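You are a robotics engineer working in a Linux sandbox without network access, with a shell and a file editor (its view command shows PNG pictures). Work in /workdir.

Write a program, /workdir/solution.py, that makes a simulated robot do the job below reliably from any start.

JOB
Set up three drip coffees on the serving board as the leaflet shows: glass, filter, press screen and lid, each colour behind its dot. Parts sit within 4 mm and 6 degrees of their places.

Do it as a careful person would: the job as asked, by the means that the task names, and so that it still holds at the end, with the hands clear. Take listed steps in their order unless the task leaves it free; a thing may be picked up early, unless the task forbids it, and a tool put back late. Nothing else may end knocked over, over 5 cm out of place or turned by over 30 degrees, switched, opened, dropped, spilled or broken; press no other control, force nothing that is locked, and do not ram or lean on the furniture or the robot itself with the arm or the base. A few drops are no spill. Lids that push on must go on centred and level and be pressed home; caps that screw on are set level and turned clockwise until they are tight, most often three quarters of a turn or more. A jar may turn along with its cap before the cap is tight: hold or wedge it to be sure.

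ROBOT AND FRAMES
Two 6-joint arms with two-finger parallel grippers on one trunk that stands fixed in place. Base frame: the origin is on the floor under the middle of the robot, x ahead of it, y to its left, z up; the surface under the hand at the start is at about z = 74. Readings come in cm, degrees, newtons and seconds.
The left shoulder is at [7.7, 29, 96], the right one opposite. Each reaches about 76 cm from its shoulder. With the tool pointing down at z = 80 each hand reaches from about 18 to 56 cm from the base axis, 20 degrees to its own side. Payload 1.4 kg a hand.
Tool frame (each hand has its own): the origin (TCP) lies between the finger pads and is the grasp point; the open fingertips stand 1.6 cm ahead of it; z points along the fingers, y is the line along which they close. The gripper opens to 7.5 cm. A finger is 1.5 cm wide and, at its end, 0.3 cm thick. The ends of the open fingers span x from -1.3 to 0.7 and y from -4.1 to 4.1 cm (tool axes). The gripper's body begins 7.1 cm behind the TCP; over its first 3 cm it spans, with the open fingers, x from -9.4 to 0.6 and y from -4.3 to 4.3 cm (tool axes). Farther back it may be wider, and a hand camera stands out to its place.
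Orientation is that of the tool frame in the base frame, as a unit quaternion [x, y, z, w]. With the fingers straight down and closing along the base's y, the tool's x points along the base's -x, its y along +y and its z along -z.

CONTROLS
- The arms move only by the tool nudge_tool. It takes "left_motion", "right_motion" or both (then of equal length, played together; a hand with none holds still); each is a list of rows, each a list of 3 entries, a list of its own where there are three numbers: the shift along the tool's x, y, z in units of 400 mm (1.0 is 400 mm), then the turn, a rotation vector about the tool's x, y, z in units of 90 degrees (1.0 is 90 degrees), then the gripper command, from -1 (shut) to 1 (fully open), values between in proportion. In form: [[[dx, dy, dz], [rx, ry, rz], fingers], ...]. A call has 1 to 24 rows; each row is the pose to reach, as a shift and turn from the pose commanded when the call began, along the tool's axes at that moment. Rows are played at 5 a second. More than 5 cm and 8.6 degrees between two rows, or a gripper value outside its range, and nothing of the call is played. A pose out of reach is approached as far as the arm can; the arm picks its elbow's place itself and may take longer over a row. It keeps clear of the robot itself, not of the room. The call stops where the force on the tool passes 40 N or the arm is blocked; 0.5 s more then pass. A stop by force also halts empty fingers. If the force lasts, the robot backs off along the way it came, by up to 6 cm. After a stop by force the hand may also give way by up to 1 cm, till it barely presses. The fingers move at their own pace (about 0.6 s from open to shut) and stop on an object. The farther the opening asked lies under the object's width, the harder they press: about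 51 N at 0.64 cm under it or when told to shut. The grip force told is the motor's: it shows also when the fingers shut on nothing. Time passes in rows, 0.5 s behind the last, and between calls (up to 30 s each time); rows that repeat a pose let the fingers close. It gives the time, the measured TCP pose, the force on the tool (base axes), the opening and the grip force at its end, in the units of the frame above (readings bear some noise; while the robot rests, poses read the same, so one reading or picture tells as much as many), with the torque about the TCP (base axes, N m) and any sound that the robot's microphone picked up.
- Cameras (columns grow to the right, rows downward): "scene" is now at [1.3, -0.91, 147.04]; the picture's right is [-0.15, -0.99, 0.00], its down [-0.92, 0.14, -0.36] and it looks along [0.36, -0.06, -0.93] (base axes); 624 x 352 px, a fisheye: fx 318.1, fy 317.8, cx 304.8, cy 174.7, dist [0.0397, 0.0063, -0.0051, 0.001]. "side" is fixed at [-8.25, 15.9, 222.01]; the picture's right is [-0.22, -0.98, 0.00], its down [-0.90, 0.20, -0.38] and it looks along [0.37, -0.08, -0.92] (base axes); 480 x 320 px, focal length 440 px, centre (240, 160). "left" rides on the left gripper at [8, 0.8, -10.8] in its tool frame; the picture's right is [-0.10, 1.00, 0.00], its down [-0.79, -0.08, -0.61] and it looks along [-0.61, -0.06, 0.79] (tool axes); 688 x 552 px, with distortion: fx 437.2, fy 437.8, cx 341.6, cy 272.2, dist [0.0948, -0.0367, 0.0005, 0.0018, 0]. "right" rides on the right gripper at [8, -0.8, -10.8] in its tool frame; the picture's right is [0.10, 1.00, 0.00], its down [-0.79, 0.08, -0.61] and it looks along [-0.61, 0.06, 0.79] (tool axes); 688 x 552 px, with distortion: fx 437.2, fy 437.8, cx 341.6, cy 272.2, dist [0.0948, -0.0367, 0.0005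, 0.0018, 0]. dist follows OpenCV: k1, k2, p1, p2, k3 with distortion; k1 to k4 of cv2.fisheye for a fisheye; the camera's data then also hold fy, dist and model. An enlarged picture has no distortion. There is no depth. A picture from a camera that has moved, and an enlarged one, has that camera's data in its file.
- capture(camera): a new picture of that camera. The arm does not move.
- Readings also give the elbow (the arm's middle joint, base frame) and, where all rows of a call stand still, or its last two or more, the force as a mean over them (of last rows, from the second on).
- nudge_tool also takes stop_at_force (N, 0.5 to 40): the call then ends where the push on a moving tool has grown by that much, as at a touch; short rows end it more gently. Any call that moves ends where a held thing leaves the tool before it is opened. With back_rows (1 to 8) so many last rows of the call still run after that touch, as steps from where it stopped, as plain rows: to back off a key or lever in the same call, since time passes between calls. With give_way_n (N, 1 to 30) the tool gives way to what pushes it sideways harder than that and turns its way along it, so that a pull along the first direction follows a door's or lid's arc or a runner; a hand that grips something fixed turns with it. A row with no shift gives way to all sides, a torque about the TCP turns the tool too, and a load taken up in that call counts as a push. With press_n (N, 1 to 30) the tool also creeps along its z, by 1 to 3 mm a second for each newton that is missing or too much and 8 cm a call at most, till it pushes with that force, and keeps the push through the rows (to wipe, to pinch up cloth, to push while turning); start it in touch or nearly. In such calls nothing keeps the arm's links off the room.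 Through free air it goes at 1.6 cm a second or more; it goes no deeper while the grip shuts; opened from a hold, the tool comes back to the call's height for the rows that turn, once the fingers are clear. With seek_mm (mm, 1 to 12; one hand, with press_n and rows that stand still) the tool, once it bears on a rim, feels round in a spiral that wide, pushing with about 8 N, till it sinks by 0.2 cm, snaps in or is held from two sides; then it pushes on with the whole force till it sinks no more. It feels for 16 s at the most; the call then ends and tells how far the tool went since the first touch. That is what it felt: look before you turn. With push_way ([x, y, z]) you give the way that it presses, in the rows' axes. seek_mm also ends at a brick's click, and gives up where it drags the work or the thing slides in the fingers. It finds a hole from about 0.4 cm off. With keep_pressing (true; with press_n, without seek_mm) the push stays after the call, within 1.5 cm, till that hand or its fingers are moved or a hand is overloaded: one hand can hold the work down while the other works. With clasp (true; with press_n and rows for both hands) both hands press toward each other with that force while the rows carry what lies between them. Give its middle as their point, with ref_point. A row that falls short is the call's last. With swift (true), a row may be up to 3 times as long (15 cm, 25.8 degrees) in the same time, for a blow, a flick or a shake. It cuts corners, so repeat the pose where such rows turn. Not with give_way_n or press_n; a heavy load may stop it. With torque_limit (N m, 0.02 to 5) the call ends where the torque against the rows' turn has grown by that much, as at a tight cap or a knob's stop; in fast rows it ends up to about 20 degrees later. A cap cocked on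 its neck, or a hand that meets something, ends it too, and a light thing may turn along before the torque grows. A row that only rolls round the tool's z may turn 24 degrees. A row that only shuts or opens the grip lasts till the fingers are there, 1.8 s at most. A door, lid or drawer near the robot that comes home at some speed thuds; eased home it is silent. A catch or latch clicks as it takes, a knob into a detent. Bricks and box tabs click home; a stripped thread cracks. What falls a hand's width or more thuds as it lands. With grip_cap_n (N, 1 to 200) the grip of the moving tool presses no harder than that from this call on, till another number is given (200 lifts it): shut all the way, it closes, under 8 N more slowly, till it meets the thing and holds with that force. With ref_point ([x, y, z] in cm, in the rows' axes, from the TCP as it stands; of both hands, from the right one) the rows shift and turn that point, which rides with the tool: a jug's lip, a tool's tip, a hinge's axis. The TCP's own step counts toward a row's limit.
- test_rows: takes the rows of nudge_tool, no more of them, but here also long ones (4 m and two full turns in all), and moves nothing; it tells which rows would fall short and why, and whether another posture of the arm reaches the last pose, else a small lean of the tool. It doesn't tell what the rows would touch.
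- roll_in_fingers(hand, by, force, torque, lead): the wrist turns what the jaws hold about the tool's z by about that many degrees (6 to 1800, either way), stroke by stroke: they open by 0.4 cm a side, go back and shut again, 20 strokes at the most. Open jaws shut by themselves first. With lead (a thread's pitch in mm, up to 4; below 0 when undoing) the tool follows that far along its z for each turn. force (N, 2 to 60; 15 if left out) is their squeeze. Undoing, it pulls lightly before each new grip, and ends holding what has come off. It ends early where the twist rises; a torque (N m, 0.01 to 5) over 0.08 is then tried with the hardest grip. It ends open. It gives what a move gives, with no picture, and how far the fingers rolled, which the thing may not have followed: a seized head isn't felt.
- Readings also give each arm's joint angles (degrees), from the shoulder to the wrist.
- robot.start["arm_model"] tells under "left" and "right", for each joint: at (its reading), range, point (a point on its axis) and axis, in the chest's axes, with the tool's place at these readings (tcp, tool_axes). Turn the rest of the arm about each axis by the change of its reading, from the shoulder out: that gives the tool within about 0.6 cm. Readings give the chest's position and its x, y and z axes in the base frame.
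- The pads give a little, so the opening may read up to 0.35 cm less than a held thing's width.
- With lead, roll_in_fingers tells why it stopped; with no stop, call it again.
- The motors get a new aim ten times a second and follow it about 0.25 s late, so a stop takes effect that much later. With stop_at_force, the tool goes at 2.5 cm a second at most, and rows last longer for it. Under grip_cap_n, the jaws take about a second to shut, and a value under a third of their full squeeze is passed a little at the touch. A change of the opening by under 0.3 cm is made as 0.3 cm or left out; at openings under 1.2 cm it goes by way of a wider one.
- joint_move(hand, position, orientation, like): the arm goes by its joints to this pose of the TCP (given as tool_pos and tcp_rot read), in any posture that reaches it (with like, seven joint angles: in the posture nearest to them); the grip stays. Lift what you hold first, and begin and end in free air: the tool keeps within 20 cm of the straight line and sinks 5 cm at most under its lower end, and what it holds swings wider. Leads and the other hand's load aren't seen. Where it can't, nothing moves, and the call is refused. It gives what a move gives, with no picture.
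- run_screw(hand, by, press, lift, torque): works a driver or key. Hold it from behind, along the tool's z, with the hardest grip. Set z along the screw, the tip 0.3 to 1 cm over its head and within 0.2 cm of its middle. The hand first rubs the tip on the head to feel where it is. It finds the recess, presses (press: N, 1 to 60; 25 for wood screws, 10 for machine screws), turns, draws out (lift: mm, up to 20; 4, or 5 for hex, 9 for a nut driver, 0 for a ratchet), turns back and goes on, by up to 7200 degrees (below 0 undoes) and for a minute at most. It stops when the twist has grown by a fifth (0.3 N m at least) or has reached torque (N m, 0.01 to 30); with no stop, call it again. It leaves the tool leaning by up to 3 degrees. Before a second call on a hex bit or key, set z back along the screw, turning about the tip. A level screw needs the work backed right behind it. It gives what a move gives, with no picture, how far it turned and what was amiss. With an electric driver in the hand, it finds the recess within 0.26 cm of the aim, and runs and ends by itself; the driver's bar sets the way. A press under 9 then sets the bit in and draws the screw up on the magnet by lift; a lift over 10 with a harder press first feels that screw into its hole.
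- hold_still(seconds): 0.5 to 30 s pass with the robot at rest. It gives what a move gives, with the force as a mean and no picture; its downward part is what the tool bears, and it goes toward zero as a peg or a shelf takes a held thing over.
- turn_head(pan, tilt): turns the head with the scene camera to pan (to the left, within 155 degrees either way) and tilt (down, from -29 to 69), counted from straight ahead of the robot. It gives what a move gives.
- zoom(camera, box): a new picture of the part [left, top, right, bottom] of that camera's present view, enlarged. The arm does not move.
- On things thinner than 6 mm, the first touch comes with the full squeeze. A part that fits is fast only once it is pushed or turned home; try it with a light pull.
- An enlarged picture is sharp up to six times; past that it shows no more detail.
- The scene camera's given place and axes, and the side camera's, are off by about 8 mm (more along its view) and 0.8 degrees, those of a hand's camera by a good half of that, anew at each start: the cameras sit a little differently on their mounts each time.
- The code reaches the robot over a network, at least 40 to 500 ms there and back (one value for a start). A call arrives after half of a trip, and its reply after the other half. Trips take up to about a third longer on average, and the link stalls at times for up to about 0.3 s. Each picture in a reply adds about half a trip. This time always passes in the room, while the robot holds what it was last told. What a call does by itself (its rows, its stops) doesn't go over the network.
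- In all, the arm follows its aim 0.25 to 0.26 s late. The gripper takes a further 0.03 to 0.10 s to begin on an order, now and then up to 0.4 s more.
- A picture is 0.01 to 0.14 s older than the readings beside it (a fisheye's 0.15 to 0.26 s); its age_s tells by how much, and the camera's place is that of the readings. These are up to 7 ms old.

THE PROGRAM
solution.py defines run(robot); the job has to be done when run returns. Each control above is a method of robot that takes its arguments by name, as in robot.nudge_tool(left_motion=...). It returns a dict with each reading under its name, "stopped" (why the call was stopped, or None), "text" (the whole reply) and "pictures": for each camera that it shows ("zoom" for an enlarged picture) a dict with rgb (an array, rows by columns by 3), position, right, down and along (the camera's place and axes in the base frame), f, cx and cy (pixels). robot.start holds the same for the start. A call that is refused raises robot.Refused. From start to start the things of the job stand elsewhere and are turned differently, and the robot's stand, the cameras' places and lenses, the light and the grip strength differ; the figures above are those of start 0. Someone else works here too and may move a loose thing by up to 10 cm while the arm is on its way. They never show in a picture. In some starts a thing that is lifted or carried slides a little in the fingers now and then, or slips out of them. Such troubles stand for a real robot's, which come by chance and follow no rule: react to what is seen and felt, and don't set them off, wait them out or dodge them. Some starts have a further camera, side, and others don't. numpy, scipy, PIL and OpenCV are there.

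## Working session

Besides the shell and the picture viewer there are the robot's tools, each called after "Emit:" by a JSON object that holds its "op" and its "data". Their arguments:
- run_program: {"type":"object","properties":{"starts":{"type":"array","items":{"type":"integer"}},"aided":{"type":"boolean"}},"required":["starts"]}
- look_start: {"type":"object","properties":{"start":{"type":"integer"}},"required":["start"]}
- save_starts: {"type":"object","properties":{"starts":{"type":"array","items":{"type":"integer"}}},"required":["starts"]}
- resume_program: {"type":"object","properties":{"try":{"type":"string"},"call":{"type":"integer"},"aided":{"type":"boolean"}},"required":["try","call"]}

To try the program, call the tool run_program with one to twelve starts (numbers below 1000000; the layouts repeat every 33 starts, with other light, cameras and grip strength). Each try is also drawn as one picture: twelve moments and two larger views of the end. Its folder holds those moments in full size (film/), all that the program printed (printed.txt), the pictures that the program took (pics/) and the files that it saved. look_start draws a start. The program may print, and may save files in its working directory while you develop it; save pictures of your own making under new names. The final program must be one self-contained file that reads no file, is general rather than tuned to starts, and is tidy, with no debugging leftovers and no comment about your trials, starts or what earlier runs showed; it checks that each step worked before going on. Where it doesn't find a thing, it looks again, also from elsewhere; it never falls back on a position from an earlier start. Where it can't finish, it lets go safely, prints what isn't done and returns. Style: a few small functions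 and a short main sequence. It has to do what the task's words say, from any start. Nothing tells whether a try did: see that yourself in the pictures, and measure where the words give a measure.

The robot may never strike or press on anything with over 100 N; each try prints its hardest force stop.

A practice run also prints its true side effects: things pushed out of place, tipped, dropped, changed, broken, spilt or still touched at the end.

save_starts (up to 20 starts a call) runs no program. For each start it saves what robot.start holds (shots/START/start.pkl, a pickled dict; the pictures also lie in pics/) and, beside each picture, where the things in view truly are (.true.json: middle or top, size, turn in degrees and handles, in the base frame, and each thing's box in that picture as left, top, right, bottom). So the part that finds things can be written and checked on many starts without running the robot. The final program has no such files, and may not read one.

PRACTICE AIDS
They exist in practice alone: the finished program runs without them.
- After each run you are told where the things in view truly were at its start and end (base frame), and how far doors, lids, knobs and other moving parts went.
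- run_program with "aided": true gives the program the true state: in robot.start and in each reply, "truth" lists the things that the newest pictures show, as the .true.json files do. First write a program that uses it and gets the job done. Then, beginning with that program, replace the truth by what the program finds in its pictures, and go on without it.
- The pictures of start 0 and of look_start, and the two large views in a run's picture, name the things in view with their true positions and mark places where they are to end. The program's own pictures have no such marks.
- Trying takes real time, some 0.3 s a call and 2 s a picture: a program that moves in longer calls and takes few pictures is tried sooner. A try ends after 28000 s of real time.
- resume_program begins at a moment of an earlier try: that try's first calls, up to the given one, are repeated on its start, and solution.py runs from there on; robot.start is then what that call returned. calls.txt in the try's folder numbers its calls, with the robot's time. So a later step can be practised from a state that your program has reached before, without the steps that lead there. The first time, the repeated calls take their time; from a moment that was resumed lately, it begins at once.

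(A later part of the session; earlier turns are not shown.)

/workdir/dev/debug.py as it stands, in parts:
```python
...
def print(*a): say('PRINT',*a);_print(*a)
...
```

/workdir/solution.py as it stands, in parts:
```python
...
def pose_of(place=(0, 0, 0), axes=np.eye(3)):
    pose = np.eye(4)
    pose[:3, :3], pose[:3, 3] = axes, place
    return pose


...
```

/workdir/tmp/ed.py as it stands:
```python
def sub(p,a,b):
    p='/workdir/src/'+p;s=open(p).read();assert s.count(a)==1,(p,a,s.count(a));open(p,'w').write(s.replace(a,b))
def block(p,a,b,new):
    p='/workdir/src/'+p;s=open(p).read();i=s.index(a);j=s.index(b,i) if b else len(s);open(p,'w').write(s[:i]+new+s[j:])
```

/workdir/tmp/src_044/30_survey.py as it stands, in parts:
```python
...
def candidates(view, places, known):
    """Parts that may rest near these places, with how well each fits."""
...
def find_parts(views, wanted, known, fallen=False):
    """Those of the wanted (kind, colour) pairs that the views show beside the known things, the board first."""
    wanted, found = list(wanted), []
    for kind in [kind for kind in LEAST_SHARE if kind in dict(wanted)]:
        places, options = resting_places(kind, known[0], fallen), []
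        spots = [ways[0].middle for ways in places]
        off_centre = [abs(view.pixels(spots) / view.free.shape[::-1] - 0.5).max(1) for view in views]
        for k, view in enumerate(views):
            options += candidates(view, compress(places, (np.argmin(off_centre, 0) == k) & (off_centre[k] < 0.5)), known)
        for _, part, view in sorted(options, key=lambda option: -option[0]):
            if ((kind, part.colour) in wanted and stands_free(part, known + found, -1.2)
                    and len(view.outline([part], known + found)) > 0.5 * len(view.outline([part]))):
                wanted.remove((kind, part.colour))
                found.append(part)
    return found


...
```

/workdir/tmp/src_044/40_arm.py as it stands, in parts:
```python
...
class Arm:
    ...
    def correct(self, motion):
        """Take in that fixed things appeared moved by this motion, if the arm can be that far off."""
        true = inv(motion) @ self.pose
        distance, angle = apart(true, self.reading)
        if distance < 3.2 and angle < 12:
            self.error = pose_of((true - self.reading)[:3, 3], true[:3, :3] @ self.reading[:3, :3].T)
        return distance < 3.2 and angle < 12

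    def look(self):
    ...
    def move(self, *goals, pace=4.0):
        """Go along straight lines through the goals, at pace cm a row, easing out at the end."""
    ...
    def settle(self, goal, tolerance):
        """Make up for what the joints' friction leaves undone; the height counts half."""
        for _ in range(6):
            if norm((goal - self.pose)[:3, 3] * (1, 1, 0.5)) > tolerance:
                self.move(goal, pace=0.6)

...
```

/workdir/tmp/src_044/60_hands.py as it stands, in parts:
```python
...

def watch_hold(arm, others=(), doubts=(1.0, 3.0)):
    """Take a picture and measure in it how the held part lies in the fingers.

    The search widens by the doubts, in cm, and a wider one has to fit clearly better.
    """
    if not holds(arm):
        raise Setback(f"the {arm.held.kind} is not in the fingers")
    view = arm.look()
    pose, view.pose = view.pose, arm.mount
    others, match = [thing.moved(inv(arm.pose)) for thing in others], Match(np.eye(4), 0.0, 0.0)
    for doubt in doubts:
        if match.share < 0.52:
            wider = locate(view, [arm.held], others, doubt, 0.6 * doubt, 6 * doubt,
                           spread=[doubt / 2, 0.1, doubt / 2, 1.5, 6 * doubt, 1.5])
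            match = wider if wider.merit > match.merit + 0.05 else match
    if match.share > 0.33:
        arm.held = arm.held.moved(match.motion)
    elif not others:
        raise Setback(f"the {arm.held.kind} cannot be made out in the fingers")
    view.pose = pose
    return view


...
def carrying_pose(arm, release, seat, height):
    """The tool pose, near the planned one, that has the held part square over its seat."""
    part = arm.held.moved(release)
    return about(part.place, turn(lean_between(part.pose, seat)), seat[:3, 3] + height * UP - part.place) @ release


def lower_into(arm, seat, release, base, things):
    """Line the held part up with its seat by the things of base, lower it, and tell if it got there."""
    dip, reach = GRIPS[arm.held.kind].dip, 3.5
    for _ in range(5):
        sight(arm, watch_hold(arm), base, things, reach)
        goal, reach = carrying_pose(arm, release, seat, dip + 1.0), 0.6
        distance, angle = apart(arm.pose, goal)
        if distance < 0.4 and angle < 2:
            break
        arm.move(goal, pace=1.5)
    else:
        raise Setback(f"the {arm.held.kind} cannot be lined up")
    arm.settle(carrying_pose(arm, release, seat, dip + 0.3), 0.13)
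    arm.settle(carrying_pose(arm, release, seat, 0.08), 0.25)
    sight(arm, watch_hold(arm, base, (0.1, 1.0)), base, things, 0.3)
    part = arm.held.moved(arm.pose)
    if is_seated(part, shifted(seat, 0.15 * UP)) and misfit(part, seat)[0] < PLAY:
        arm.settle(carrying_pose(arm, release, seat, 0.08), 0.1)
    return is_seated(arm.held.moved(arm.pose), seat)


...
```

```bash
cd /workdir; python3 - <<'E'
exec(open('tmp/ed.py').read())
sub('60_hands.py','doubts=(1.0, 3.0)','doubts=(0.1, 1.0, 3.0)')
sub('60_hands.py','''    arm.settle(carrying_pose(arm, release, seat, 0.08), 0.25)
''','''    arm.move(carrying_pose(arm, release, seat, 0.08), pace=0.6)
''')
E
grep -B12 -A6 "fit104 " runs/045_start82/out.txt | grep -v seen_at | cut -c1-150; grep -B12 -A14 "NOT SEATED" runs/045_start82/out.txt | cut -c1-150; grep -B6 -A1 -h "not where" runs/045_start7[16]/out.txt | cut -c1-150; python3 dev/show.py runs/045_start82 2 1 104 264
```

```text
101 t179 l rows 2 [ 48.41 -19.72  88.45] F [-2.   0.2 -2.3] gap 5.46 18.2   
102 t181 l rows 3 [ 48.56 -19.9   87.76] F [-1.5  2.3  0.9] gap 5.46 18.6   
103 t182 l rows 2 [ 48.49 -19.68  87.34] F [ 5.8 -7.1  0.9] gap 5.46 18.6   
      fit102 watch_hold filter share 0.60 m 0.60 [ 0.  0. -0.] [ 0.  0. -0.]
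      fit103 sight glass share 0.81 m 0.79 [ 0.04  0.11 -0.08] [ 0.5 -0.1  0.3]
        err [ 0.74  2.12 -1.84] [ 2.3  4.4 -0.8] 
105 t184 l rows 2 [ 48.25 -19.69  87.37] F [ 6.2 -7.1  0.6] gap 5.46 18.8   
106 t185 l rows 2 [ 48.35 -19.7   87.4 ] F [-4.7  6.6 -0.7] gap 5.46 18.7   
  at release [-0.07  0.01  0.11] [ 0.2 -0.3 -0. ] 
107 t187 l rows 5 [ 48.46 -19.69  87.5 ] F [-4.7  6.1 -1. ] gap 7.46 0.0   
108 t188 l rows 4 [ 48.5  -19.83  92.19] F [-5.5  9.  -1.1] gap 7.46 0.1   
109 t190 l rows 4 [ 45.61 -16.64  91.82] F [ 8.6 -8.6  1.4] gap 7.46 0.2   
      fit104 sight glass share 0.39 m 0.31 [-0.63  0.96  1.04] [ 3.6  1.3 -0.3]
        err [ 0.74  2.12 -1.84] [ 2.3  4.4 -0.8] REJECTED
PRINT Looking again: the glass is not where it was.
111 t196 l rows 24 [27.76 35.62 98.41] F [-3.3 -1.5 -3. ] gap 7.46 0.0   
112 t198 l rows 6 [21.42 45.8  99.84] F [-2.8 -1.9 -3.5] gap 7.46 0.1   
      fit105 find_board board share 0.62 m 0.62 [-0.   -0.    0.01] [-0.  0. -0.]
      fit106 find_board board share 0.20 m 0.19 [ 1.08 -1.38 -0.01] [0. 0. 1.]
      fit260 sight filter share 0.70 m 0.70 [0.14 0.59 0.4 ] [ 0.9 -0.9  3.4]
        err [-0.16 -0.06 -0.54] [ 1.   2.2 -6.1] 
254 t473 r rows 4 [49.34  2.45 92.61] F [-6.  -3.6 -1. ] gap 1.4 19.1   
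      fit261 watch_hold lid share 0.77 m 0.77 [ 0.  0. -0.] [-0. -0.  0.]
      fit262 sight filter share 0.66 m 0.66 [-0.03  0.12  0.06] [ 0.2 -0.2  0.2]
        err [-0.1  -0.15 -0.6 ] [ 0.8  2.4 -6.3] 
256 t475 r rows 3 [49.31  2.54 91.71] F [6.7 5.3 1.5] gap 1.4 19.1   
257 t476 r rows 2 [49.4   2.57 91.83] F [ 0.9  0.  -0.7] gap 1.4 19.2   
258 t478 r rows 3 [49.51  2.53 91.49] F [-0.5  0.7  0.5] gap 1.4 19.0   
      fit263 watch_hold lid share 0.79 m 0.79 [ 0.  0. -0.] [-0.  0.  0.]
      fit264 sight filter share 0.71 m 0.70 [ 0.08 -0.11  0.  ] [-0.   0.1  0. ]
        err [-0.18 -0.06 -0.6 ] [ 0.9  2.3 -6.3] 
  at release [0.09 0.15 0.48] [ 0.3 -0.2 -0. ] NOT SEATED
260 t480 r rows 4 [49.54  2.59 94.53] F [-3.6 -2.4 -1.5] gap 1.4 19.4   
      fit265 watch_hold lid share 0.76 m 0.76 [-0.01  0.    0.01] [ 0.  0. -0.]
      fit266 sight filter share 0.71 m 0.71 [-0.07  0.03  0.02] [-0.  -0.   2.8]
        err [-0.11 -0.07 -0.62] [ 1.   2.3 -9.1] 
262 t482 r rows 3 [49.16  2.45 92.63] F [5.5 5.8 2.1] gap 1.4 19.6   
      fit267 watch_hold lid share 0.78 m 0.78 [ 0.01 -0.   -0.01] [-0. -0.  0.]
      fit268 sight filter share 0.65 m 0.65 [ 0.14 -0.08  0.02] [ 0.1 -0.2 -0.2]
        err [-0.21  0.04 -0.63] [ 0.8  2.5 -8.8] 
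264 t484 r rows 3 [49.6   2.25 91.97] F [-2.4 -0.6 -1.3] gap 1.4 19.8   
265 t485 r rows 2 [49.5   2.39 91.85] F [-1.1 -1.  -1.9] gap 1.4 18.8   
266 t486 r rows 3 [49.46  2.32 91.12] F [3.8 3.5 1. ] gap 1.4 19.2   
      fit269 watch_hold lid share 0.72 m 0.72 [ 0.  0. -0.] [ 0.  0. -0.]
      fit270 sight filter share 0.68 m 0.67 [-0.05  0.18 -0.01] [-0. -0. -0.]
        err [-0.15 -0.15 -0.62] [ 0.8  2.6 -8.8] 
        err [-0.17 -0.19 -0.3 ] [ 1.7 -0.3 -0.9] 
      fit50 put glass share 0.66 m 0.66 [ 0.04 -0.03 -0.06] [ 0.1  0.2 -0. ]
  placed [ 0.1  -0.04 -0.03] [ 0.1  0.2 -0. ]
TAKE left glass  [64.76 28.38 74.  ]  tilt 30 head -2
 55 t96 l rows 12 [61.33 28.62 86.25] F [-8.6 -0.1 -0.6] gap 7.49 0.2   
      fit51 sight glass share 0.09 m 0.09 [-0.16  0.14  0.11] [ 2.1 -0.2 -0. ]
PRINT Looking again: the glass is not where it was.
 57 t102 l rows 23 [22.19 47.98 98.5 ] F [ 0.6 -0.6 -0.1] gap 7.49 0.0   
--
        err [-0.63  0.12 -0.27] [ 2.2 -1.6 -1.8] 
      fit115 put filter share 0.68 m 0.68 [-0.01 -0.   -0.1 ] [-0.2 -0.4  0. ]
  placed [ 0.05 -0.06 -0.05] [-0.2 -0.3  0. ]
TAKE left filter blue [66.78 31.03 74.  ]  tilt 36 head 1
133 t222 l rows 17 [63.97 30.78 84.72] F [-9.6 -0.3 -0.3] gap 7.5 0.1   
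      fit116 sight filter share 0.13 m 0.12 [-0.36 -0.02  0.06] [-0.7  0.1 -0. ]
PRINT Looking again: the filter is not where it was.
135 t228 l rows 24 [22.72 47.83 98.14] F [2.7 2.5 1.2] gap 7.5 0.1   
```

View /workdir/tmp/m.png

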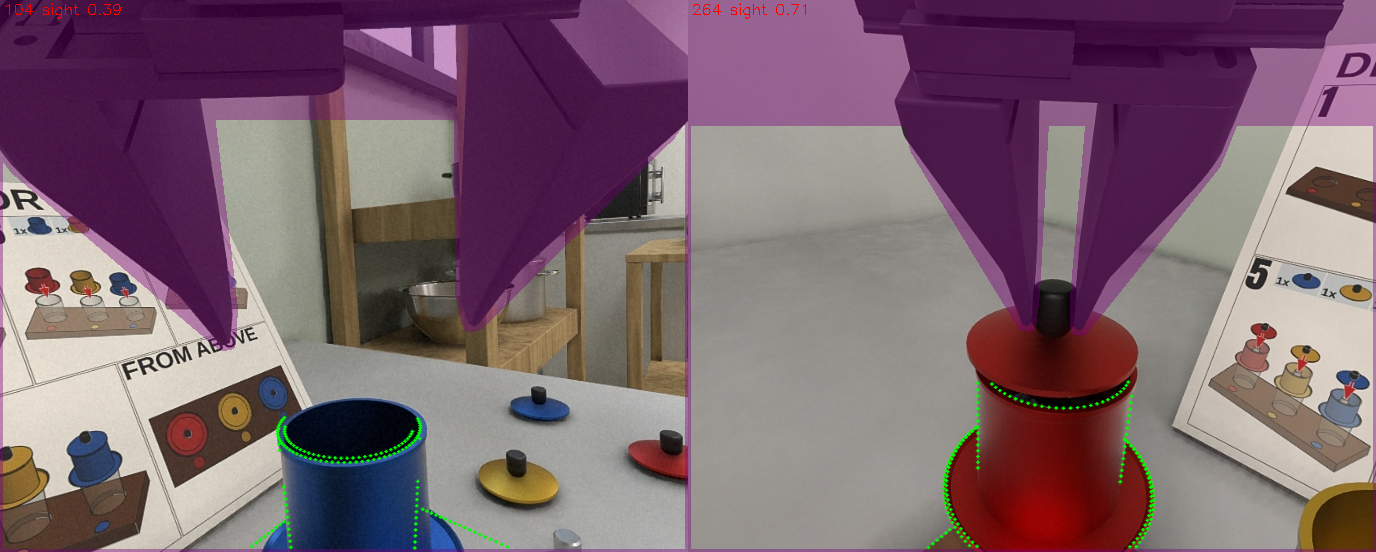

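```bash
cd /workdir; cat > tmp/c8.py <<'E'
import re,glob,sys,numpy as np
np.set_printoptions(precision=2,suppress=True,linewidth=170)
R=[]
for d in sorted(sum([glob.glob(f'runs/{r}_*') for r in sys.argv[1:]],[])):
    mode='';last=''
    for l in open(d+'/out.txt'):
        if l.startswith(('TAKE','PUT','SETD')):mode=l.split()[0]
        if ' sight ' in l:last=l.split()
        if l.strip().startswith('err') and 'REJ' not in l:
            v=np.array(re.findall(r'-?\d+\.?\d*',l),float);R.append((np.linalg.norm(v[:3]),np.linalg.norm(v[3:]),mode,d[5:],last[0],last[2],v))
for mode in('TAKE','PUT'):
    r=[x for x in R if x[2]==mode];a=np.array([x[:2] for x in r]);print(mode,len(r),np.percentile(a,[50,90,99,100],axis=0).T)
    for k in(0,1):
        seen=set()
        for x in sorted(r,key=lambda x:-x[k]):
            if x[3] not in seen and len(seen)<5: seen.add(x[3]);print('   ',*x[3:])
E
python3 tmp/c8.py 045 018 019 024
```

```text
TAKE 1302 [[ 0.89  1.55  2.35  2.86]
 [ 2.98  4.64  6.42 10.99]]
    045_start96 fit31 glass [ 0.3  -2.64 -1.07 -1.2   2.4   0.  ]
    045_start79 fit31 glass [ 0.81 -2.41 -1.26 -2.9   1.6  -0.  ]
    018_start34 fit153 screen [ 0.74  2.29 -1.25  3.7   2.4  -1.5 ]
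    018_start37 fit154 screen [ 1.62  1.74 -0.8   1.9   0.2   0.  ]
    024_start13 fit375 lid [ 1.05  2.02 -0.97  0.9   3.1   1.7 ]
    019_start3 fit267 screen [ -0.13   1.36  -0.43 -10.6   -0.8    2.8 ]
    045_start82 fit273 lid [ 0.05  0.66 -0.05  2.9   0.1  -7.8 ]
    024_start30 fit288 screen [ 0.26  0.04 -0.24 -3.1   7.2   1.4 ]
    045_start96 fit228 screen [-0.89 -1.23 -0.44  2.5   2.4  -7.1 ]
    024_start27 fit579 screen [ 1.51 -0.52  0.09 -1.5   6.6  -1.1 ]
PUT 2216 [[0.98 1.7  2.54 3.06]
 [2.97 4.71 7.   9.44]]
    045_start82 fit99 glass [ 0.91  2.2  -1.93  2.7   4.3  -0.4 ]
    024_start16 fit96 glass [ 1.19  2.09 -1.69  2.6   4.1   0.3 ]
    045_start96 fit286 filter [-0.26 -2.53 -1.2   0.2   3.2  -2.  ]
    024_start5 fit202 glass [ 2.03 -0.48 -1.65  1.6   6.9  -1.  ]
    018_start49 fit100 glass [ 0.5   1.66 -2.01  2.1   3.9  -0.3 ]
    045_start82 fit266 filter [-0.11 -0.07 -0.62  1.    2.3  -9.1 ]
    045_start96 fit225 filter [-0.16 -2.52 -1.12  0.3   3.6  -7.2 ]
    018_start33 fit224 filter [ 0.18  0.29 -0.91 -5.5  -1.9   4.6 ]
    019_start0 fit173 filter [ 0.86 -0.56 -0.79 -4.9  -0.6  -5.5 ]
    024_start5 fit202 glass [ 2.03 -0.48 -1.65  1.6   6.9  -1.  ]
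```

```bash
cd /workdir; python3 - <<'E'
exec(open('tmp/ed.py').read())
sub('40_arm.py','''        if distance < 3.2 and angle < 12:
            self.error = pose_of((true - self.reading)[:3, 3], true[:3, :3] @ self.reading[:3, :3].T)
        return distance < 3.2 and angle < 12
''','''        likely = distance < 4.2 and angle < 14
        if likely:
            self.error = pose_of((true - self.reading)[:3, 3], true[:3, :3] @ self.reading[:3, :3].T)
        return likely
''')
E
./build.sh final; awk 'length>120{print FILENAME": "FNR": "length}' src/*.py; python3 - <<'E'
import ast,re
s=open('/workdir/solution.py').read();t=ast.parse(s)
names=set()
for n in ast.walk(t):
    if isinstance(n,(ast.FunctionDef,ast.ClassDef)):names.add(n.name)
    if isinstance(n,ast.Name) and isinstance(n.ctx,ast.Store):names.add(n.id)
    if isinstance(n,ast.alias):names.add(n.asname or n.name)
    if isinstance(n,ast.arg):names.add(n.arg)
print([n for n in names if len(re.findall(r'\b'+n+r'\b',s))<2])
for n in ast.walk(t):
    if isinstance(n,ast.FunctionDef):
        st={x.id for x in ast.walk(n) if isinstance(x,ast.Name) and isinstance(x.ctx,ast.Store)}|{a.arg for a in n.args.args}
        ld={x.id for x in ast.walk(n) if isinstance(x,ast.Name) and isinstance(x.ctx,ast.Load)}
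        if st-ld-{'_','self'}:print(n.name,st-ld)
print(sorted([(n.end_lineno-n.lineno+1,n.name) for n in ast.walk(t) if isinstance(n,ast.FunctionDef)])[-10:])
E
```

```text
src/30_survey.py: 139: 121
['run']
[(17, 'plans_for'), (17, 'run'), (19, 'lower_into'), (19, 'work'), (20, 'hides'), (21, 'take'), (21, 'watch_hold'), (22, 'route'), (24, 'locate'), (24, 'refine')]
```

```bash
cd /workdir; python3 - <<'E'
exec(open('tmp/ed.py').read())
sub('30_survey.py','''            options += candidates(view, compress(places, (np.argmin(off_centre, 0) == k) & (off_centre[k] < 0.5)), known)
''','''            best_shown = (np.argmin(off_centre, 0) == k) & (off_centre[k] < 0.5)
            options += candidates(view, compress(places, best_shown), known)
''')
E
./build.sh
```

```text
(no output)
```

Emit:
{"op": "run_program", "data": {"starts": [99,100,101,102,103,105,110,111,114,117,118,119]}}

```text
start 99: the program ran to its end; ended at 488 s after 288 calls; force stops 0; side effects: none; picture: runs/046_start99/film.png
truly, at the start (base frame, cm): coffee glass middle [36.7, 24.5, 77.8], turned -119.0 degrees; coffee filter middle [35.4, 45.9, 76.9], turned -73.0 degrees; press screen middle [36.7, -19.1, 75.6], turned -100.0 degrees; filter lid middle [35.6, -41.8, 75.4], turned -109.0 degrees; coffee glass middle [51.3, 23.3, 77.8], turned -103.0 degrees; coffee filter middle [48.7, 34.5, 76.9], turned 29.0 degrees; press screen middle [52.2, -19.3, 75.6], turned -115.0 degrees; filter lid middle [47.3, -28.7, 75.4], turned -28.0 degrees; coffee glass middle [38.0, 35.3, 77.8], turned -88.0 degrees; coffee filter middle [62.2, 49.6, 76.9], turned -113.0 degrees; press screen middle [37.4, -29.6, 75.6], turned -26.0 degrees; filter lid middle [47.8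, -46.4, 75.4], turned -99.0 degrees; serving board middle [48.7, 2.0, 75.1], turned -90.0 degrees
truly, at the end (base frame, cm): coffee glass middle [49.6, -8.4, 79.0], turned -152.0 degrees; coffee filter middle [49.8, 12.5, 85.0], turned -124.0 degrees; press screen middle [49.9, 12.5, 86.1], turned -65.0 degrees; filter lid middle [49.8, 12.4, 88.7], turned -38.0 degrees; coffee glass middle [49.7, 12.5, 79.0], turned -116.0 degrees; coffee filter middle [49.7, 2.2, 85.0], turned -9.0 degrees; press screen middle [49.6, -8.4, 86.1], turned -102.0 degrees; filter lid middle [49.6, 2.2, 88.7], turned 6.0 degrees; coffee glass middle [49.7, 2.1, 79.0], turned -131.0 degrees; coffee filter middle [49.6, -8.4, 85.0], turned -173.0 degrees; press screen middle [49.6, 2.2, 86.1], turned 5.0 degrees; filter lid middle [49.6, -8.5, 88.7], turned -50.0 degrees
calls 288 pics 91 cpu 86

start 100: the program ran to its end; ended at 537 s after 275 calls; force stops 0; side effects: none; picture: runs/046_start100/film.png
truly, at the start (base frame, cm): coffee glass middle [34.2, 16.7, 77.8], turned -77.0 degrees; coffee filter middle [31.5, 44.2, 76.9], turned -75.0 degrees; press screen middle [33.7, -7.5, 75.6], turned -137.0 degrees; filter lid middle [36.1, -37.3, 75.4], turned -92.0 degrees; coffee glass middle [49.6, 24.1, 77.8], turned -122.0 degrees; coffee filter middle [61.6, 35.5, 76.9], turned -80.0 degrees; press screen middle [44.0, -18.1, 75.6], turned -77.0 degrees; filter lid middle [47.2, -30.5, 75.4], turned -78.0 degrees; coffee glass middle [39.3, 30.6, 77.8], turned -90.0 degrees; coffee filter middle [47.5, 46.7, 76.9], turned -100.0 degrees; press screen middle [35.5, -29.1, 75.6], turned -79.0 degrees; filter lid middle [48.2, -40.2, 75.4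], turned 30.0 degrees; serving board middle [48.7, 2.0, 75.1], turned -90.0 degrees
truly, at the end (base frame, cm): coffee glass middle [49.7, -8.4, 79.0], turned -107.0 degrees; coffee filter middle [49.7, 12.4, 85.0], turned -126.0 degrees; press screen middle [49.6, 12.4, 86.1], turned -105.0 degrees; filter lid middle [49.7, 12.5, 88.7], turned -31.0 degrees; coffee glass middle [49.8, 12.4, 79.0], turned -136.0 degrees; coffee filter middle [49.6, 2.0, 85.0], turned -120.0 degrees; press screen middle [49.6, -8.5, 86.1], turned -67.0 degrees; filter lid middle [49.6, 2.1, 88.7], turned -43.0 degrees; coffee glass middle [49.7, 1.9, 79.0], turned -121.0 degrees; coffee filter middle [49.6, -8.5, 85.0], turned -175.0 degrees; press screen middle [49.7, 2.1, 86.1], turned -44.0 degrees; filter lid middle [49.6, -8.4, 88.7], turned 70.0 degrees
calls 275 pics 90 cpu 83

start 101: the program ran to its end; ended at 446 s after 276 calls; force stops 0; side effects: none; picture: runs/046_start101/film.png
truly, at the start (base frame, cm): coffee glass middle [44.0, 24.8, 77.8], turned -98.0 degrees; coffee filter middle [44.9, 45.7, 76.9], turned -93.0 degrees; press screen middle [35.6, -18.2, 75.6], turned -126.0 degrees; filter lid middle [43.7, -39.1, 75.4], turned -70.0 degrees; coffee glass middle [60.6, 22.6, 77.8], turned -115.0 degrees; coffee filter middle [55.4, 36.1, 76.9], turned -91.0 degrees; press screen middle [65.7, -18.1, 75.6], turned -116.0 degrees; filter lid middle [44.8, -22.6, 75.4], turned -102.0 degrees; coffee glass middle [33.7, 33.1, 77.8], turned -74.0 degrees; coffee filter middle [66.6, 42.1, 76.9], turned -102.0 degrees; press screen middle [32.1, -29.9, 75.6], turned -77.0 degrees; filter lid middle [67.3, -36.2, 75.4], turned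 -100.0 degrees; serving board middle [48.7, 2.0, 75.1], turned -90.0 degrees
truly, at the end (base frame, cm): coffee glass middle [49.8, -8.5, 79.0], turned -132.0 degrees; coffee filter middle [49.7, 12.6, 85.0], turned -138.0 degrees; press screen middle [49.7, 12.5, 86.1], turned -90.0 degrees; filter lid middle [49.6, 12.5, 88.7], turned -12.0 degrees; coffee glass middle [49.7, 12.5, 79.0], turned -129.0 degrees; coffee filter middle [49.7, 2.0, 85.0], turned -132.0 degrees; press screen middle [49.7, -8.5, 86.1], turned -102.0 degrees; filter lid middle [49.6, 2.1, 88.7], turned -76.0 degrees; coffee glass middle [49.7, 1.9, 79.0], turned -113.0 degrees; coffee filter middle [49.8, -8.5, 85.0], turned -143.0 degrees; press screen middle [49.8, 2.1, 86.1], turned -40.0 degrees; filter lid middle [49.7, -8.5, 88.7], turned -69.0 degrees
calls 276 pics 90 cpu 82

start 102: the program ran to its end; ended at 475 s after 280 calls; force stops 0; side effects: none; picture: runs/046_start102/film.png
truly, at the start (base frame, cm): coffee glass middle [35.2, 15.9, 77.8], turned -51.0 degrees; coffee filter middle [42.2, 44.5, 76.9], turned -83.0 degrees; press screen middle [33.1, -19.7, 75.6], turned -71.0 degrees; filter lid middle [43.1, -34.3, 75.4], turned -115.0 degrees; coffee glass middle [53.1, 23.6, 77.8], turned -90.0 degrees; coffee filter middle [55.3, 34.4, 76.9], turned -36.0 degrees; press screen middle [60.6, -22.2, 75.6], turned -109.0 degrees; filter lid middle [54.2, -33.2, 75.4], turned -100.0 degrees; coffee glass middle [40.4, 34.3, 77.8], turned 21.0 degrees; coffee filter middle [55.4, 47.2, 76.9], turned -68.0 degrees; press screen middle [46.5, -26.1, 75.6], turned -78.0 degrees; filter lid middle [50.0, -45.1, 75.4], turned -129.0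 degrees; serving board middle [48.7, 2.0, 75.1], turned -90.0 degrees
truly, at the end (base frame, cm): coffee glass middle [49.9, -8.4, 79.0], turned -86.0 degrees; coffee filter middle [49.7, 12.5, 85.0], turned -127.0 degrees; press screen middle [49.6, 12.5, 86.1], turned -32.0 degrees; filter lid middle [49.6, 12.5, 88.7], turned -63.0 degrees; coffee glass middle [49.7, 12.4, 79.0], turned -104.0 degrees; coffee filter middle [49.8, 1.9, 85.0], turned -69.0 degrees; press screen middle [49.7, -8.4, 86.1], turned -89.0 degrees; filter lid middle [49.9, 1.9, 88.7], turned -60.0 degrees; coffee glass middle [49.7, 1.9, 79.0], turned -19.0 degrees; coffee filter middle [49.7, -8.4, 85.0], turned -152.0 degrees; press screen middle [49.9, 1.8, 86.1], turned -57.0 degrees; filter lid middle [49.6, -8.4, 88.7], turned -83.0 degrees
Looking again: the screen is not where it was.
calls 280 pics 95 cpu 87

start 103: the program ran to its end; ended at 467 s after 276 calls; force stops 0; side effects: none; picture: runs/046_start103/film.png
truly, at the start (base frame, cm): coffee glass middle [31.4, 21.2, 77.8], turned -108.0 degrees; coffee filter middle [45.6, 45.0, 76.9], turned -98.0 degrees; press screen middle [32.8, -20.9, 75.6], turned -94.0 degrees; filter lid middle [45.3, -28.3, 75.4], turned -69.0 degrees; coffee glass middle [47.8, 22.9, 77.8], turned -73.0 degrees; coffee filter middle [53.6, 33.9, 76.9], turned -98.0 degrees; press screen middle [61.1, -16.8, 75.6], turned 112.0 degrees; filter lid middle [67.9, -28.4, 75.4], turned -80.0 degrees; coffee glass middle [38.8, 32.0, 77.8], turned -72.0 degrees; coffee filter middle [65.7, 44.8, 76.9], turned -80.0 degrees; press screen middle [36.9, -29.8, 75.6], turned -72.0 degrees; filter lid middle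 [45.1, -38.3, 75.4], turned -86.0 degrees
truly, at the end (base frame, cm): coffee glass middle [49.7, -8.5, 79.0], turned -145.0 degrees; coffee filter middle [49.6, 12.5, 85.0], turned -141.0 degrees; press screen middle [49.7, 12.4, 86.1], turned -54.0 degrees; filter lid middle [49.7, 12.5, 88.7], turned -26.0 degrees; coffee glass middle [49.7, 12.4, 79.0], turned -84.0 degrees; coffee filter middle [49.7, 2.0, 85.0], turned -135.0 degrees; press screen middle [49.7, -8.3, 86.1], turned 126.0 degrees; filter lid middle [49.6, 2.0, 88.7], turned -46.0 degrees; coffee glass middle [49.7, 1.9, 79.0], turned -107.0 degrees; coffee filter middle [49.7, -8.5, 85.0], turned -135.0 degrees; press screen middle [49.6, 1.9, 86.1], turned -36.0 degrees; filter lid middle [49.8, -8.4, 88.7], turned -48.0 degrees
calls 276 pics 90 cpu 77

start 105: the program ran to its end; ended at 517 s after 284 calls; force stops 0; side effects: none; picture: runs/046_start105/film.png
truly, at the start (base frame, cm): coffee glass middle [36.2, 12.2, 77.8], turned -109.0 degrees; coffee filter middle [39.4, 35.6, 76.9], turned -99.0 degrees; press screen middle [36.6, -11.5, 75.6], turned -119.0 degrees; filter lid middle [34.5, -46.2, 75.4], turned -122.0 degrees; coffee glass middle [50.4, 18.5, 77.8], turned 142.0 degrees; coffee filter middle [58.6, 30.3, 76.9], turned -22.0 degrees; press screen middle [62.2, -29.3, 75.6], turned -75.0 degrees; filter lid middle [45.3, -37.8, 75.4], turned -100.0 degrees; coffee glass middle [34.0, 22.1, 77.8], turned -56.0 degrees; coffee filter middle [53.4, 44.5, 76.9], turned -121.0 degrees; press screen middle [44.4, -23.8, 75.6], turned -126.0 degrees; filter lid middle [53.7, -48.8, 75.4], turned -127.0 degrees
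truly, at the end (base frame, cm): coffee glass middle [49.8, -13.5, 79.0], turned -146.0 degrees; coffee filter middle [49.6, 7.5, 85.0], turned -135.0 degrees; press screen middle [49.5, 7.4, 86.1], turned -97.0 degrees; filter lid middle [49.5, 7.6, 88.7], turned -56.0 degrees; coffee glass middle [49.7, 7.5, 79.0], turned 130.0 degrees; coffee filter middle [49.7, -3.0, 85.0], turned -59.0 degrees; press screen middle [49.6, -3.0, 86.1], turned -45.0 degrees; filter lid middle [49.6, -3.1, 88.7], turned -54.0 degrees; coffee glass middle [49.7, -3.1, 79.0], turned -81.0 degrees; coffee filter middle [49.8, -13.5, 85.0], turned -171.0 degrees; press screen middle [49.7, -13.5, 86.1], turned -114.0 degrees; filter lid middle [49.7, -13.5, 88.7], turned -85.0 degrees
calls 284 pics 90 cpu 75

start 110: the program ran to its end; ended at 462 s after 280 calls; force stops 0; side effects: none; picture: runs/046_start110/film.png
truly, at the start (base frame, cm): coffee glass middle [46.4, 24.0, 77.8], turned -102.0 degrees; coffee filter middle [34.0, 46.2, 76.9], turned -66.0 degrees; press screen middle [32.8, -11.8, 75.6], turned -76.0 degrees; filter lid middle [42.3, -42.5, 75.4], turned 0.0 degrees; coffee glass middle [59.8, 21.3, 77.8], turned -76.0 degrees; coffee filter middle [59.2, 33.1, 76.9], turned -59.0 degrees; press screen middle [46.4, -21.8, 75.6], turned 67.0 degrees; filter lid middle [55.1, -23.7, 75.4], turned 108.0 degrees; coffee glass middle [45.2, 32.7, 77.8], turned -84.0 degrees; coffee filter middle [52.1, 47.1, 76.9], turned -62.0 degrees; press screen middle [42.0, -31.7, 75.6], turned -54.0 degrees; filter lid middle [53.8, -39.6, 75.4], turned -97.0 degrees
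truly, at the end (base frame, cm): coffee glass middle [49.7, 12.4, 79.0], turned -116.0 degrees; coffee filter middle [49.6, 12.5, 85.0], turned -118.0 degrees; press screen middle [49.6, 12.5, 86.1], turned -41.0 degrees; filter lid middle [49.6, 12.5, 88.7], turned 61.0 degrees; coffee glass middle [49.7, -8.4, 79.0], turned -132.0 degrees; coffee filter middle [49.7, 2.1, 85.0], turned -94.0 degrees; press screen middle [49.7, -8.4, 86.1], turned 82.0 degrees; filter lid middle [49.8, 2.3, 88.7], turned 140.0 degrees; coffee glass middle [49.7, 2.0, 79.0], turned -113.0 degrees; coffee filter middle [49.7, -8.4, 85.0], turned -135.0 degrees; press screen middle [49.8, 2.3, 86.1], turned -15.0 degrees; filter lid middle [49.8, -8.4, 88.7], turned -60.0 degrees
calls 280 pics 93 cpu 85

start 111: the program ran to its end; ended at 416 s after 273 calls; force stops 0; side effects: none; picture: runs/046_start111/film.png
truly, at the start (base frame, cm): coffee glass middle [35.0, 25.1, 77.8], turned -81.0 degrees; coffee filter middle [42.0, 44.7, 76.9], turned -71.0 degrees; press screen middle [45.4, -19.3, 75.6], turned 122.0 degrees; filter lid middle [35.9, -36.6, 75.4], turned -104.0 degrees; coffee glass middle [51.0, 23.3, 77.8], turned -79.0 degrees; coffee filter middle [61.6, 34.9, 76.9], turned -90.0 degrees; press screen middle [52.9, -19.5, 75.6], turned -88.0 degrees; filter lid middle [56.7, -29.7, 75.4], turned -63.0 degrees; coffee glass middle [45.6, 32.5, 77.8], turned -71.0 degrees; coffee filter middle [55.4, 49.4, 76.9], turned -66.0 degrees; press screen middle [41.0, -27.9, 75.6], turned -59.0 degrees; filter lid middle [66.1, -31.8, 75.4], turned -62.0 degrees
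truly, at the end (base frame, cm): coffee glass middle [49.8, -8.7, 79.0], turned -113.0 degrees; coffee filter middle [49.8, 12.5, 85.0], turned -114.0 degrees; press screen middle [49.7, 1.9, 86.1], turned 141.0 degrees; filter lid middle [49.7, 12.6, 88.7], turned -47.0 degrees; coffee glass middle [49.8, 12.4, 79.0], turned -93.0 degrees; coffee filter middle [49.7, 2.1, 85.0], turned -128.0 degrees; press screen middle [49.8, -8.4, 86.1], turned -75.0 degrees; filter lid middle [49.6, 2.1, 88.7], turned -27.0 degrees; coffee glass middle [49.8, 1.9, 79.0], turned -106.0 degrees; coffee filter middle [49.8, -8.5, 85.0], turned -153.0 degrees; press screen middle [49.6, 12.4, 86.1], turned -16.0 degrees; filter lid middle [49.7, -8.4, 88.7], turned -34.0 degrees
calls 273 pics 90 cpu 81

start 114: the program ran to its end; ended at 643 s after 312 calls; force stops 0; side effects: none; picture: runs/046_start114/film.png
truly, at the start (base frame, cm): coffee glass middle [33.0, 20.4, 77.8], turned 177.0 degrees; coffee filter middle [40.9, 55.2, 76.9], turned -103.0 degrees; press screen middle [40.1, -8.8, 75.6], turned -68.0 degrees; filter lid middle [41.0, -34.5, 75.4], turned -108.0 degrees; coffee glass middle [57.1, 34.0, 77.8], turned -23.0 degrees; coffee filter middle [54.9, 44.1, 76.9], turned -90.0 degrees; press screen middle [60.4, -7.7, 75.6], turned -85.0 degrees; filter lid middle [62.2, -19.8, 75.4], turned -91.0 degrees; coffee glass middle [44.3, 41.0, 77.8], turned -103.0 degrees; coffee filter middle [53.7, 55.6, 76.9], turned -112.0 degrees; press screen middle [46.8, -21.0, 75.6], turned -81.0 degrees; filter lid middle [54.3, -33.4, 75.4], turned -28.0 degrees; serving board middle [48.7, 12.0, 75.1], turned -90.0 degrees
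truly, at the end (base frame, cm): coffee glass middle [49.7, 1.5, 79.0], turned 164.0 degrees; coffee filter middle [49.6, 22.6, 85.0], turned -149.0 degrees; press screen middle [49.7, 22.6, 86.1], turned -29.0 degrees; filter lid middle [49.7, 22.7, 88.7], turned -14.0 degrees; coffee glass middle [49.7, 22.5, 79.0], turned -37.0 degrees; coffee filter middle [49.6, 12.0, 85.0], turned -129.0 degrees; press screen middle [49.5, 1.6, 86.1], turned -68.0 degrees; filter lid middle [49.6, 11.9, 88.7], turned -57.0 degrees; coffee glass middle [49.7, 11.9, 79.0], turned -141.0 degrees; coffee filter middle [49.6, 1.5, 85.0], turned -173.0 degrees; press screen middle [49.7, 12.0, 86.1], turned -49.0 degrees; filter lid middle [49.7, 1.5, 88.7], turned 12.0 degrees
Looking again: the fingers did not get round the screen.
calls 312 pics 100 cpu 92

start 117: the program ran to its end; ended at 634 s after 347 calls; force stops 0; side effects: none; picture: runs/046_start117/film.png
truly, at the start (base frame, cm): coffee glass middle [45.1, 19.2, 77.8], turned -123.0 degrees; coffee filter middle [50.4, 33.3, 76.9], turned -103.0 degrees; press screen middle [38.4, -14.2, 75.6], turned -76.0 degrees; filter lid middle [47.1, -46.4, 75.4], turned -58.0 degrees; coffee glass middle [59.0, 19.7, 77.8], turned 170.0 degrees; coffee filter middle [63.8, 30.7, 76.9], turned -85.0 degrees; press screen middle [58.5, -25.7, 75.6], turned 112.0 degrees; filter lid middle [55.8, -35.3, 75.4], turned -91.0 degrees; coffee glass middle [40.4, 31.5, 77.8], turned 163.0 degrees; coffee filter middle [52.4, 44.9, 76.9], turned -62.0 degrees; press screen middle [48.7, -33.2, 75.6], turned -93.0 degrees; filter lid middle [69.5, -40.1, 75.4], turned -73.0 degrees
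truly, at the end (base frame, cm): coffee glass middle [54.9, -13.5, 79.0], turned -155.0 degrees; coffee filter middle [54.7, 7.5, 85.0], turned -132.0 degrees; press screen middle [54.8, 7.5, 86.1], turned -46.0 degrees; filter lid middle [54.7, 7.5, 88.7], turned -4.0 degrees; coffee glass middle [54.8, -3.2, 79.0], turned 123.0 degrees; coffee filter middle [54.8, -3.0, 85.0], turned -174.0 degrees; press screen middle [54.8, -13.5, 86.1], turned 126.0 degrees; filter lid middle [54.8, -2.9, 88.7], turned -55.0 degrees; coffee glass middle [54.9, 7.5, 79.0], turned 137.0 degrees; coffee filter middle [54.8, -13.5, 85.0], turned -159.0 degrees; press screen middle [54.9, -3.0, 86.1], turned -59.0 degrees; filter lid middle [54.7, -13.5, 88.7], turned -46.0 degrees
Looking again: the board is not where it was.
Looking again: the filter is not where it was.
Looking again: the right arm did not get there (stopped in row 6 (right hand): the held thing left the tool; the commanded pose is now the measured one).
calls 347 pics 115 cpu 126

start 118: the program ran to its end; ended at 432 s after 282 calls; force stops 0; side effects: none; picture: runs/046_start118/film.png
truly, at the start (base frame, cm): coffee glass middle [34.0, 12.1, 77.8], turned 20.0 degrees; coffee filter middle [42.6, 42.4, 76.9], turned -66.0 degrees; press screen middle [36.3, -11.2, 75.6], turned -85.0 degrees; filter lid middle [35.2, -42.3, 75.4], turned -68.0 degrees; coffee glass middle [42.4, 24.1, 77.8], turned -83.0 degrees; coffee filter middle [63.5, 33.4, 76.9], turned -92.0 degrees; press screen middle [44.3, -19.3, 75.6], turned -112.0 degrees; filter lid middle [66.4, -28.3, 75.4], turned -63.0 degrees; coffee glass middle [35.9, 32.1, 77.8], turned -81.0 degrees; coffee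 filter middle [63.4, 46.6, 76.9], turned -114.0 degrees; press screen middle [43.1, -28.2, 75.6], turned -88.0 degrees; filter lid middle [44.9, -42.2, 75.4], turned -53.0 degrees
truly, at the end (base frame, cm): coffee glass middle [49.7, -8.3, 79.0], turned -8.0 degrees; coffee filter middle [49.7, 12.4, 85.0], turned -107.0 degrees; press screen middle [49.9, 12.3, 86.1], turned -53.0 degrees; filter lid middle [49.8, 12.3, 88.7], turned 0.0 degrees; coffee glass middle [49.7, 12.5, 79.0], turned -95.0 degrees; coffee filter middle [49.7, 2.0, 85.0], turned -128.0 degrees; press screen middle [49.8, -8.5, 86.1], turned -101.0 degrees; filter lid middle [49.8, 2.2, 88.7], turned -28.0 degrees; coffee glass middle [49.8, 2.1, 79.0], turned -116.0 degrees; coffee filter middle [49.8, -8.4, 85.0], turned -171.0 degrees; press screen middle [49.6, 2.1, 86.1], turned -54.0 degrees; filter lid middle [49.7, -8.4, 88.7], turned -8.0 degrees
calls 282 pics 90 cpu 80

start 119: the program ran to its end; ended at 478 s after 285 calls; force stops 0; side effects: none; picture: runs/046_start119/film.png
truly, at the start (base frame, cm): coffee glass middle [33.3, 22.1, 77.8], turned -117.0 degrees; coffee filter middle [45.9, 36.5, 76.9], turned -81.0 degrees; press screen middle [35.0, -14.7, 75.6], turned -163.0 degrees; filter lid middle [43.7, -43.2, 75.4], turned -93.0 degrees; coffee glass middle [64.1, 22.8, 77.8], turned -115.0 degrees; coffee filter middle [65.7, 33.4, 76.9], turned -65.0 degrees; press screen middle [53.2, -18.6, 75.6], turned -116.0 degrees; filter lid middle [55.5, -29.6, 75.4], turned -96.0 degrees; coffee glass middle [35.1, 31.6, 77.8], turned -57.0 degrees; coffee filter middle [50.1, 48.1, 76.9], turned -178.0 degrees; press screen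 middle [47.4, -26.9, 75.6], turned -96.0 degrees; filter lid middle [61.6, -39.7, 75.4], turned -29.0 degrees
truly, at the end (base frame, cm): coffee glass middle [49.8, 1.8, 79.0], turned -145.0 degrees; coffee filter middle [49.6, 12.5, 85.0], turned -112.0 degrees; press screen middle [49.6, 12.6, 86.1], turned -128.0 degrees; filter lid middle [49.6, 12.6, 88.7], turned -28.0 degrees; coffee glass middle [49.8, -8.5, 79.0], turned -147.0 degrees; coffee filter middle [49.8, 2.0, 85.0], turned -113.0 degrees; press screen middle [49.6, -8.5, 86.1], turned -104.0 degrees; filter lid middle [49.9, 2.1, 88.7], turned -61.0 degrees; coffee glass middle [49.7, 12.4, 79.0], turned -83.0 degrees; coffee filter middle [49.7, -8.4, 85.0], turned 118.0 degrees; press screen middle [49.7, 2.1, 86.1], turned -63.0 degrees; filter lid middle [49.7, -8.4, 88.7], turned 8.0 degrees
calls 285 pics 90 cpu 80
```

```bash
cd /workdir; ls; wc -l src/*.py; cat build.sh; ls runs | tail -30
```

```text
build.sh
dev
pics
runs
shots
solution.py
src
start0
tmp
  228 src/10_shapes.py
  234 src/20_vision.py
  173 src/30_survey.py
  139 src/40_arm.py
  149 src/50_plan.py
  180 src/60_hands.py
  209 src/70_job.py
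 1312 total
#!/bin/sh
cd /workdir
if [ "$1" = final ]; then cat src/*.py > solution.py; else cat src/*.py dev/debug.py > solution.py; fi
python3 -c "import solution"
039_start2
040_start4
041_start6
042_start10
043_start11
044_start0
045_start71
045_start73
045_start74
045_start75
045_start76
045_start79
045_start80
045_start82
045_start83
045_start93
045_start96
045_start97
046_start100
046_start101
046_start102
046_start103
046_start105
046_start110
046_start111
046_start114
046_start117
046_start118
046_start119
046_start99
```

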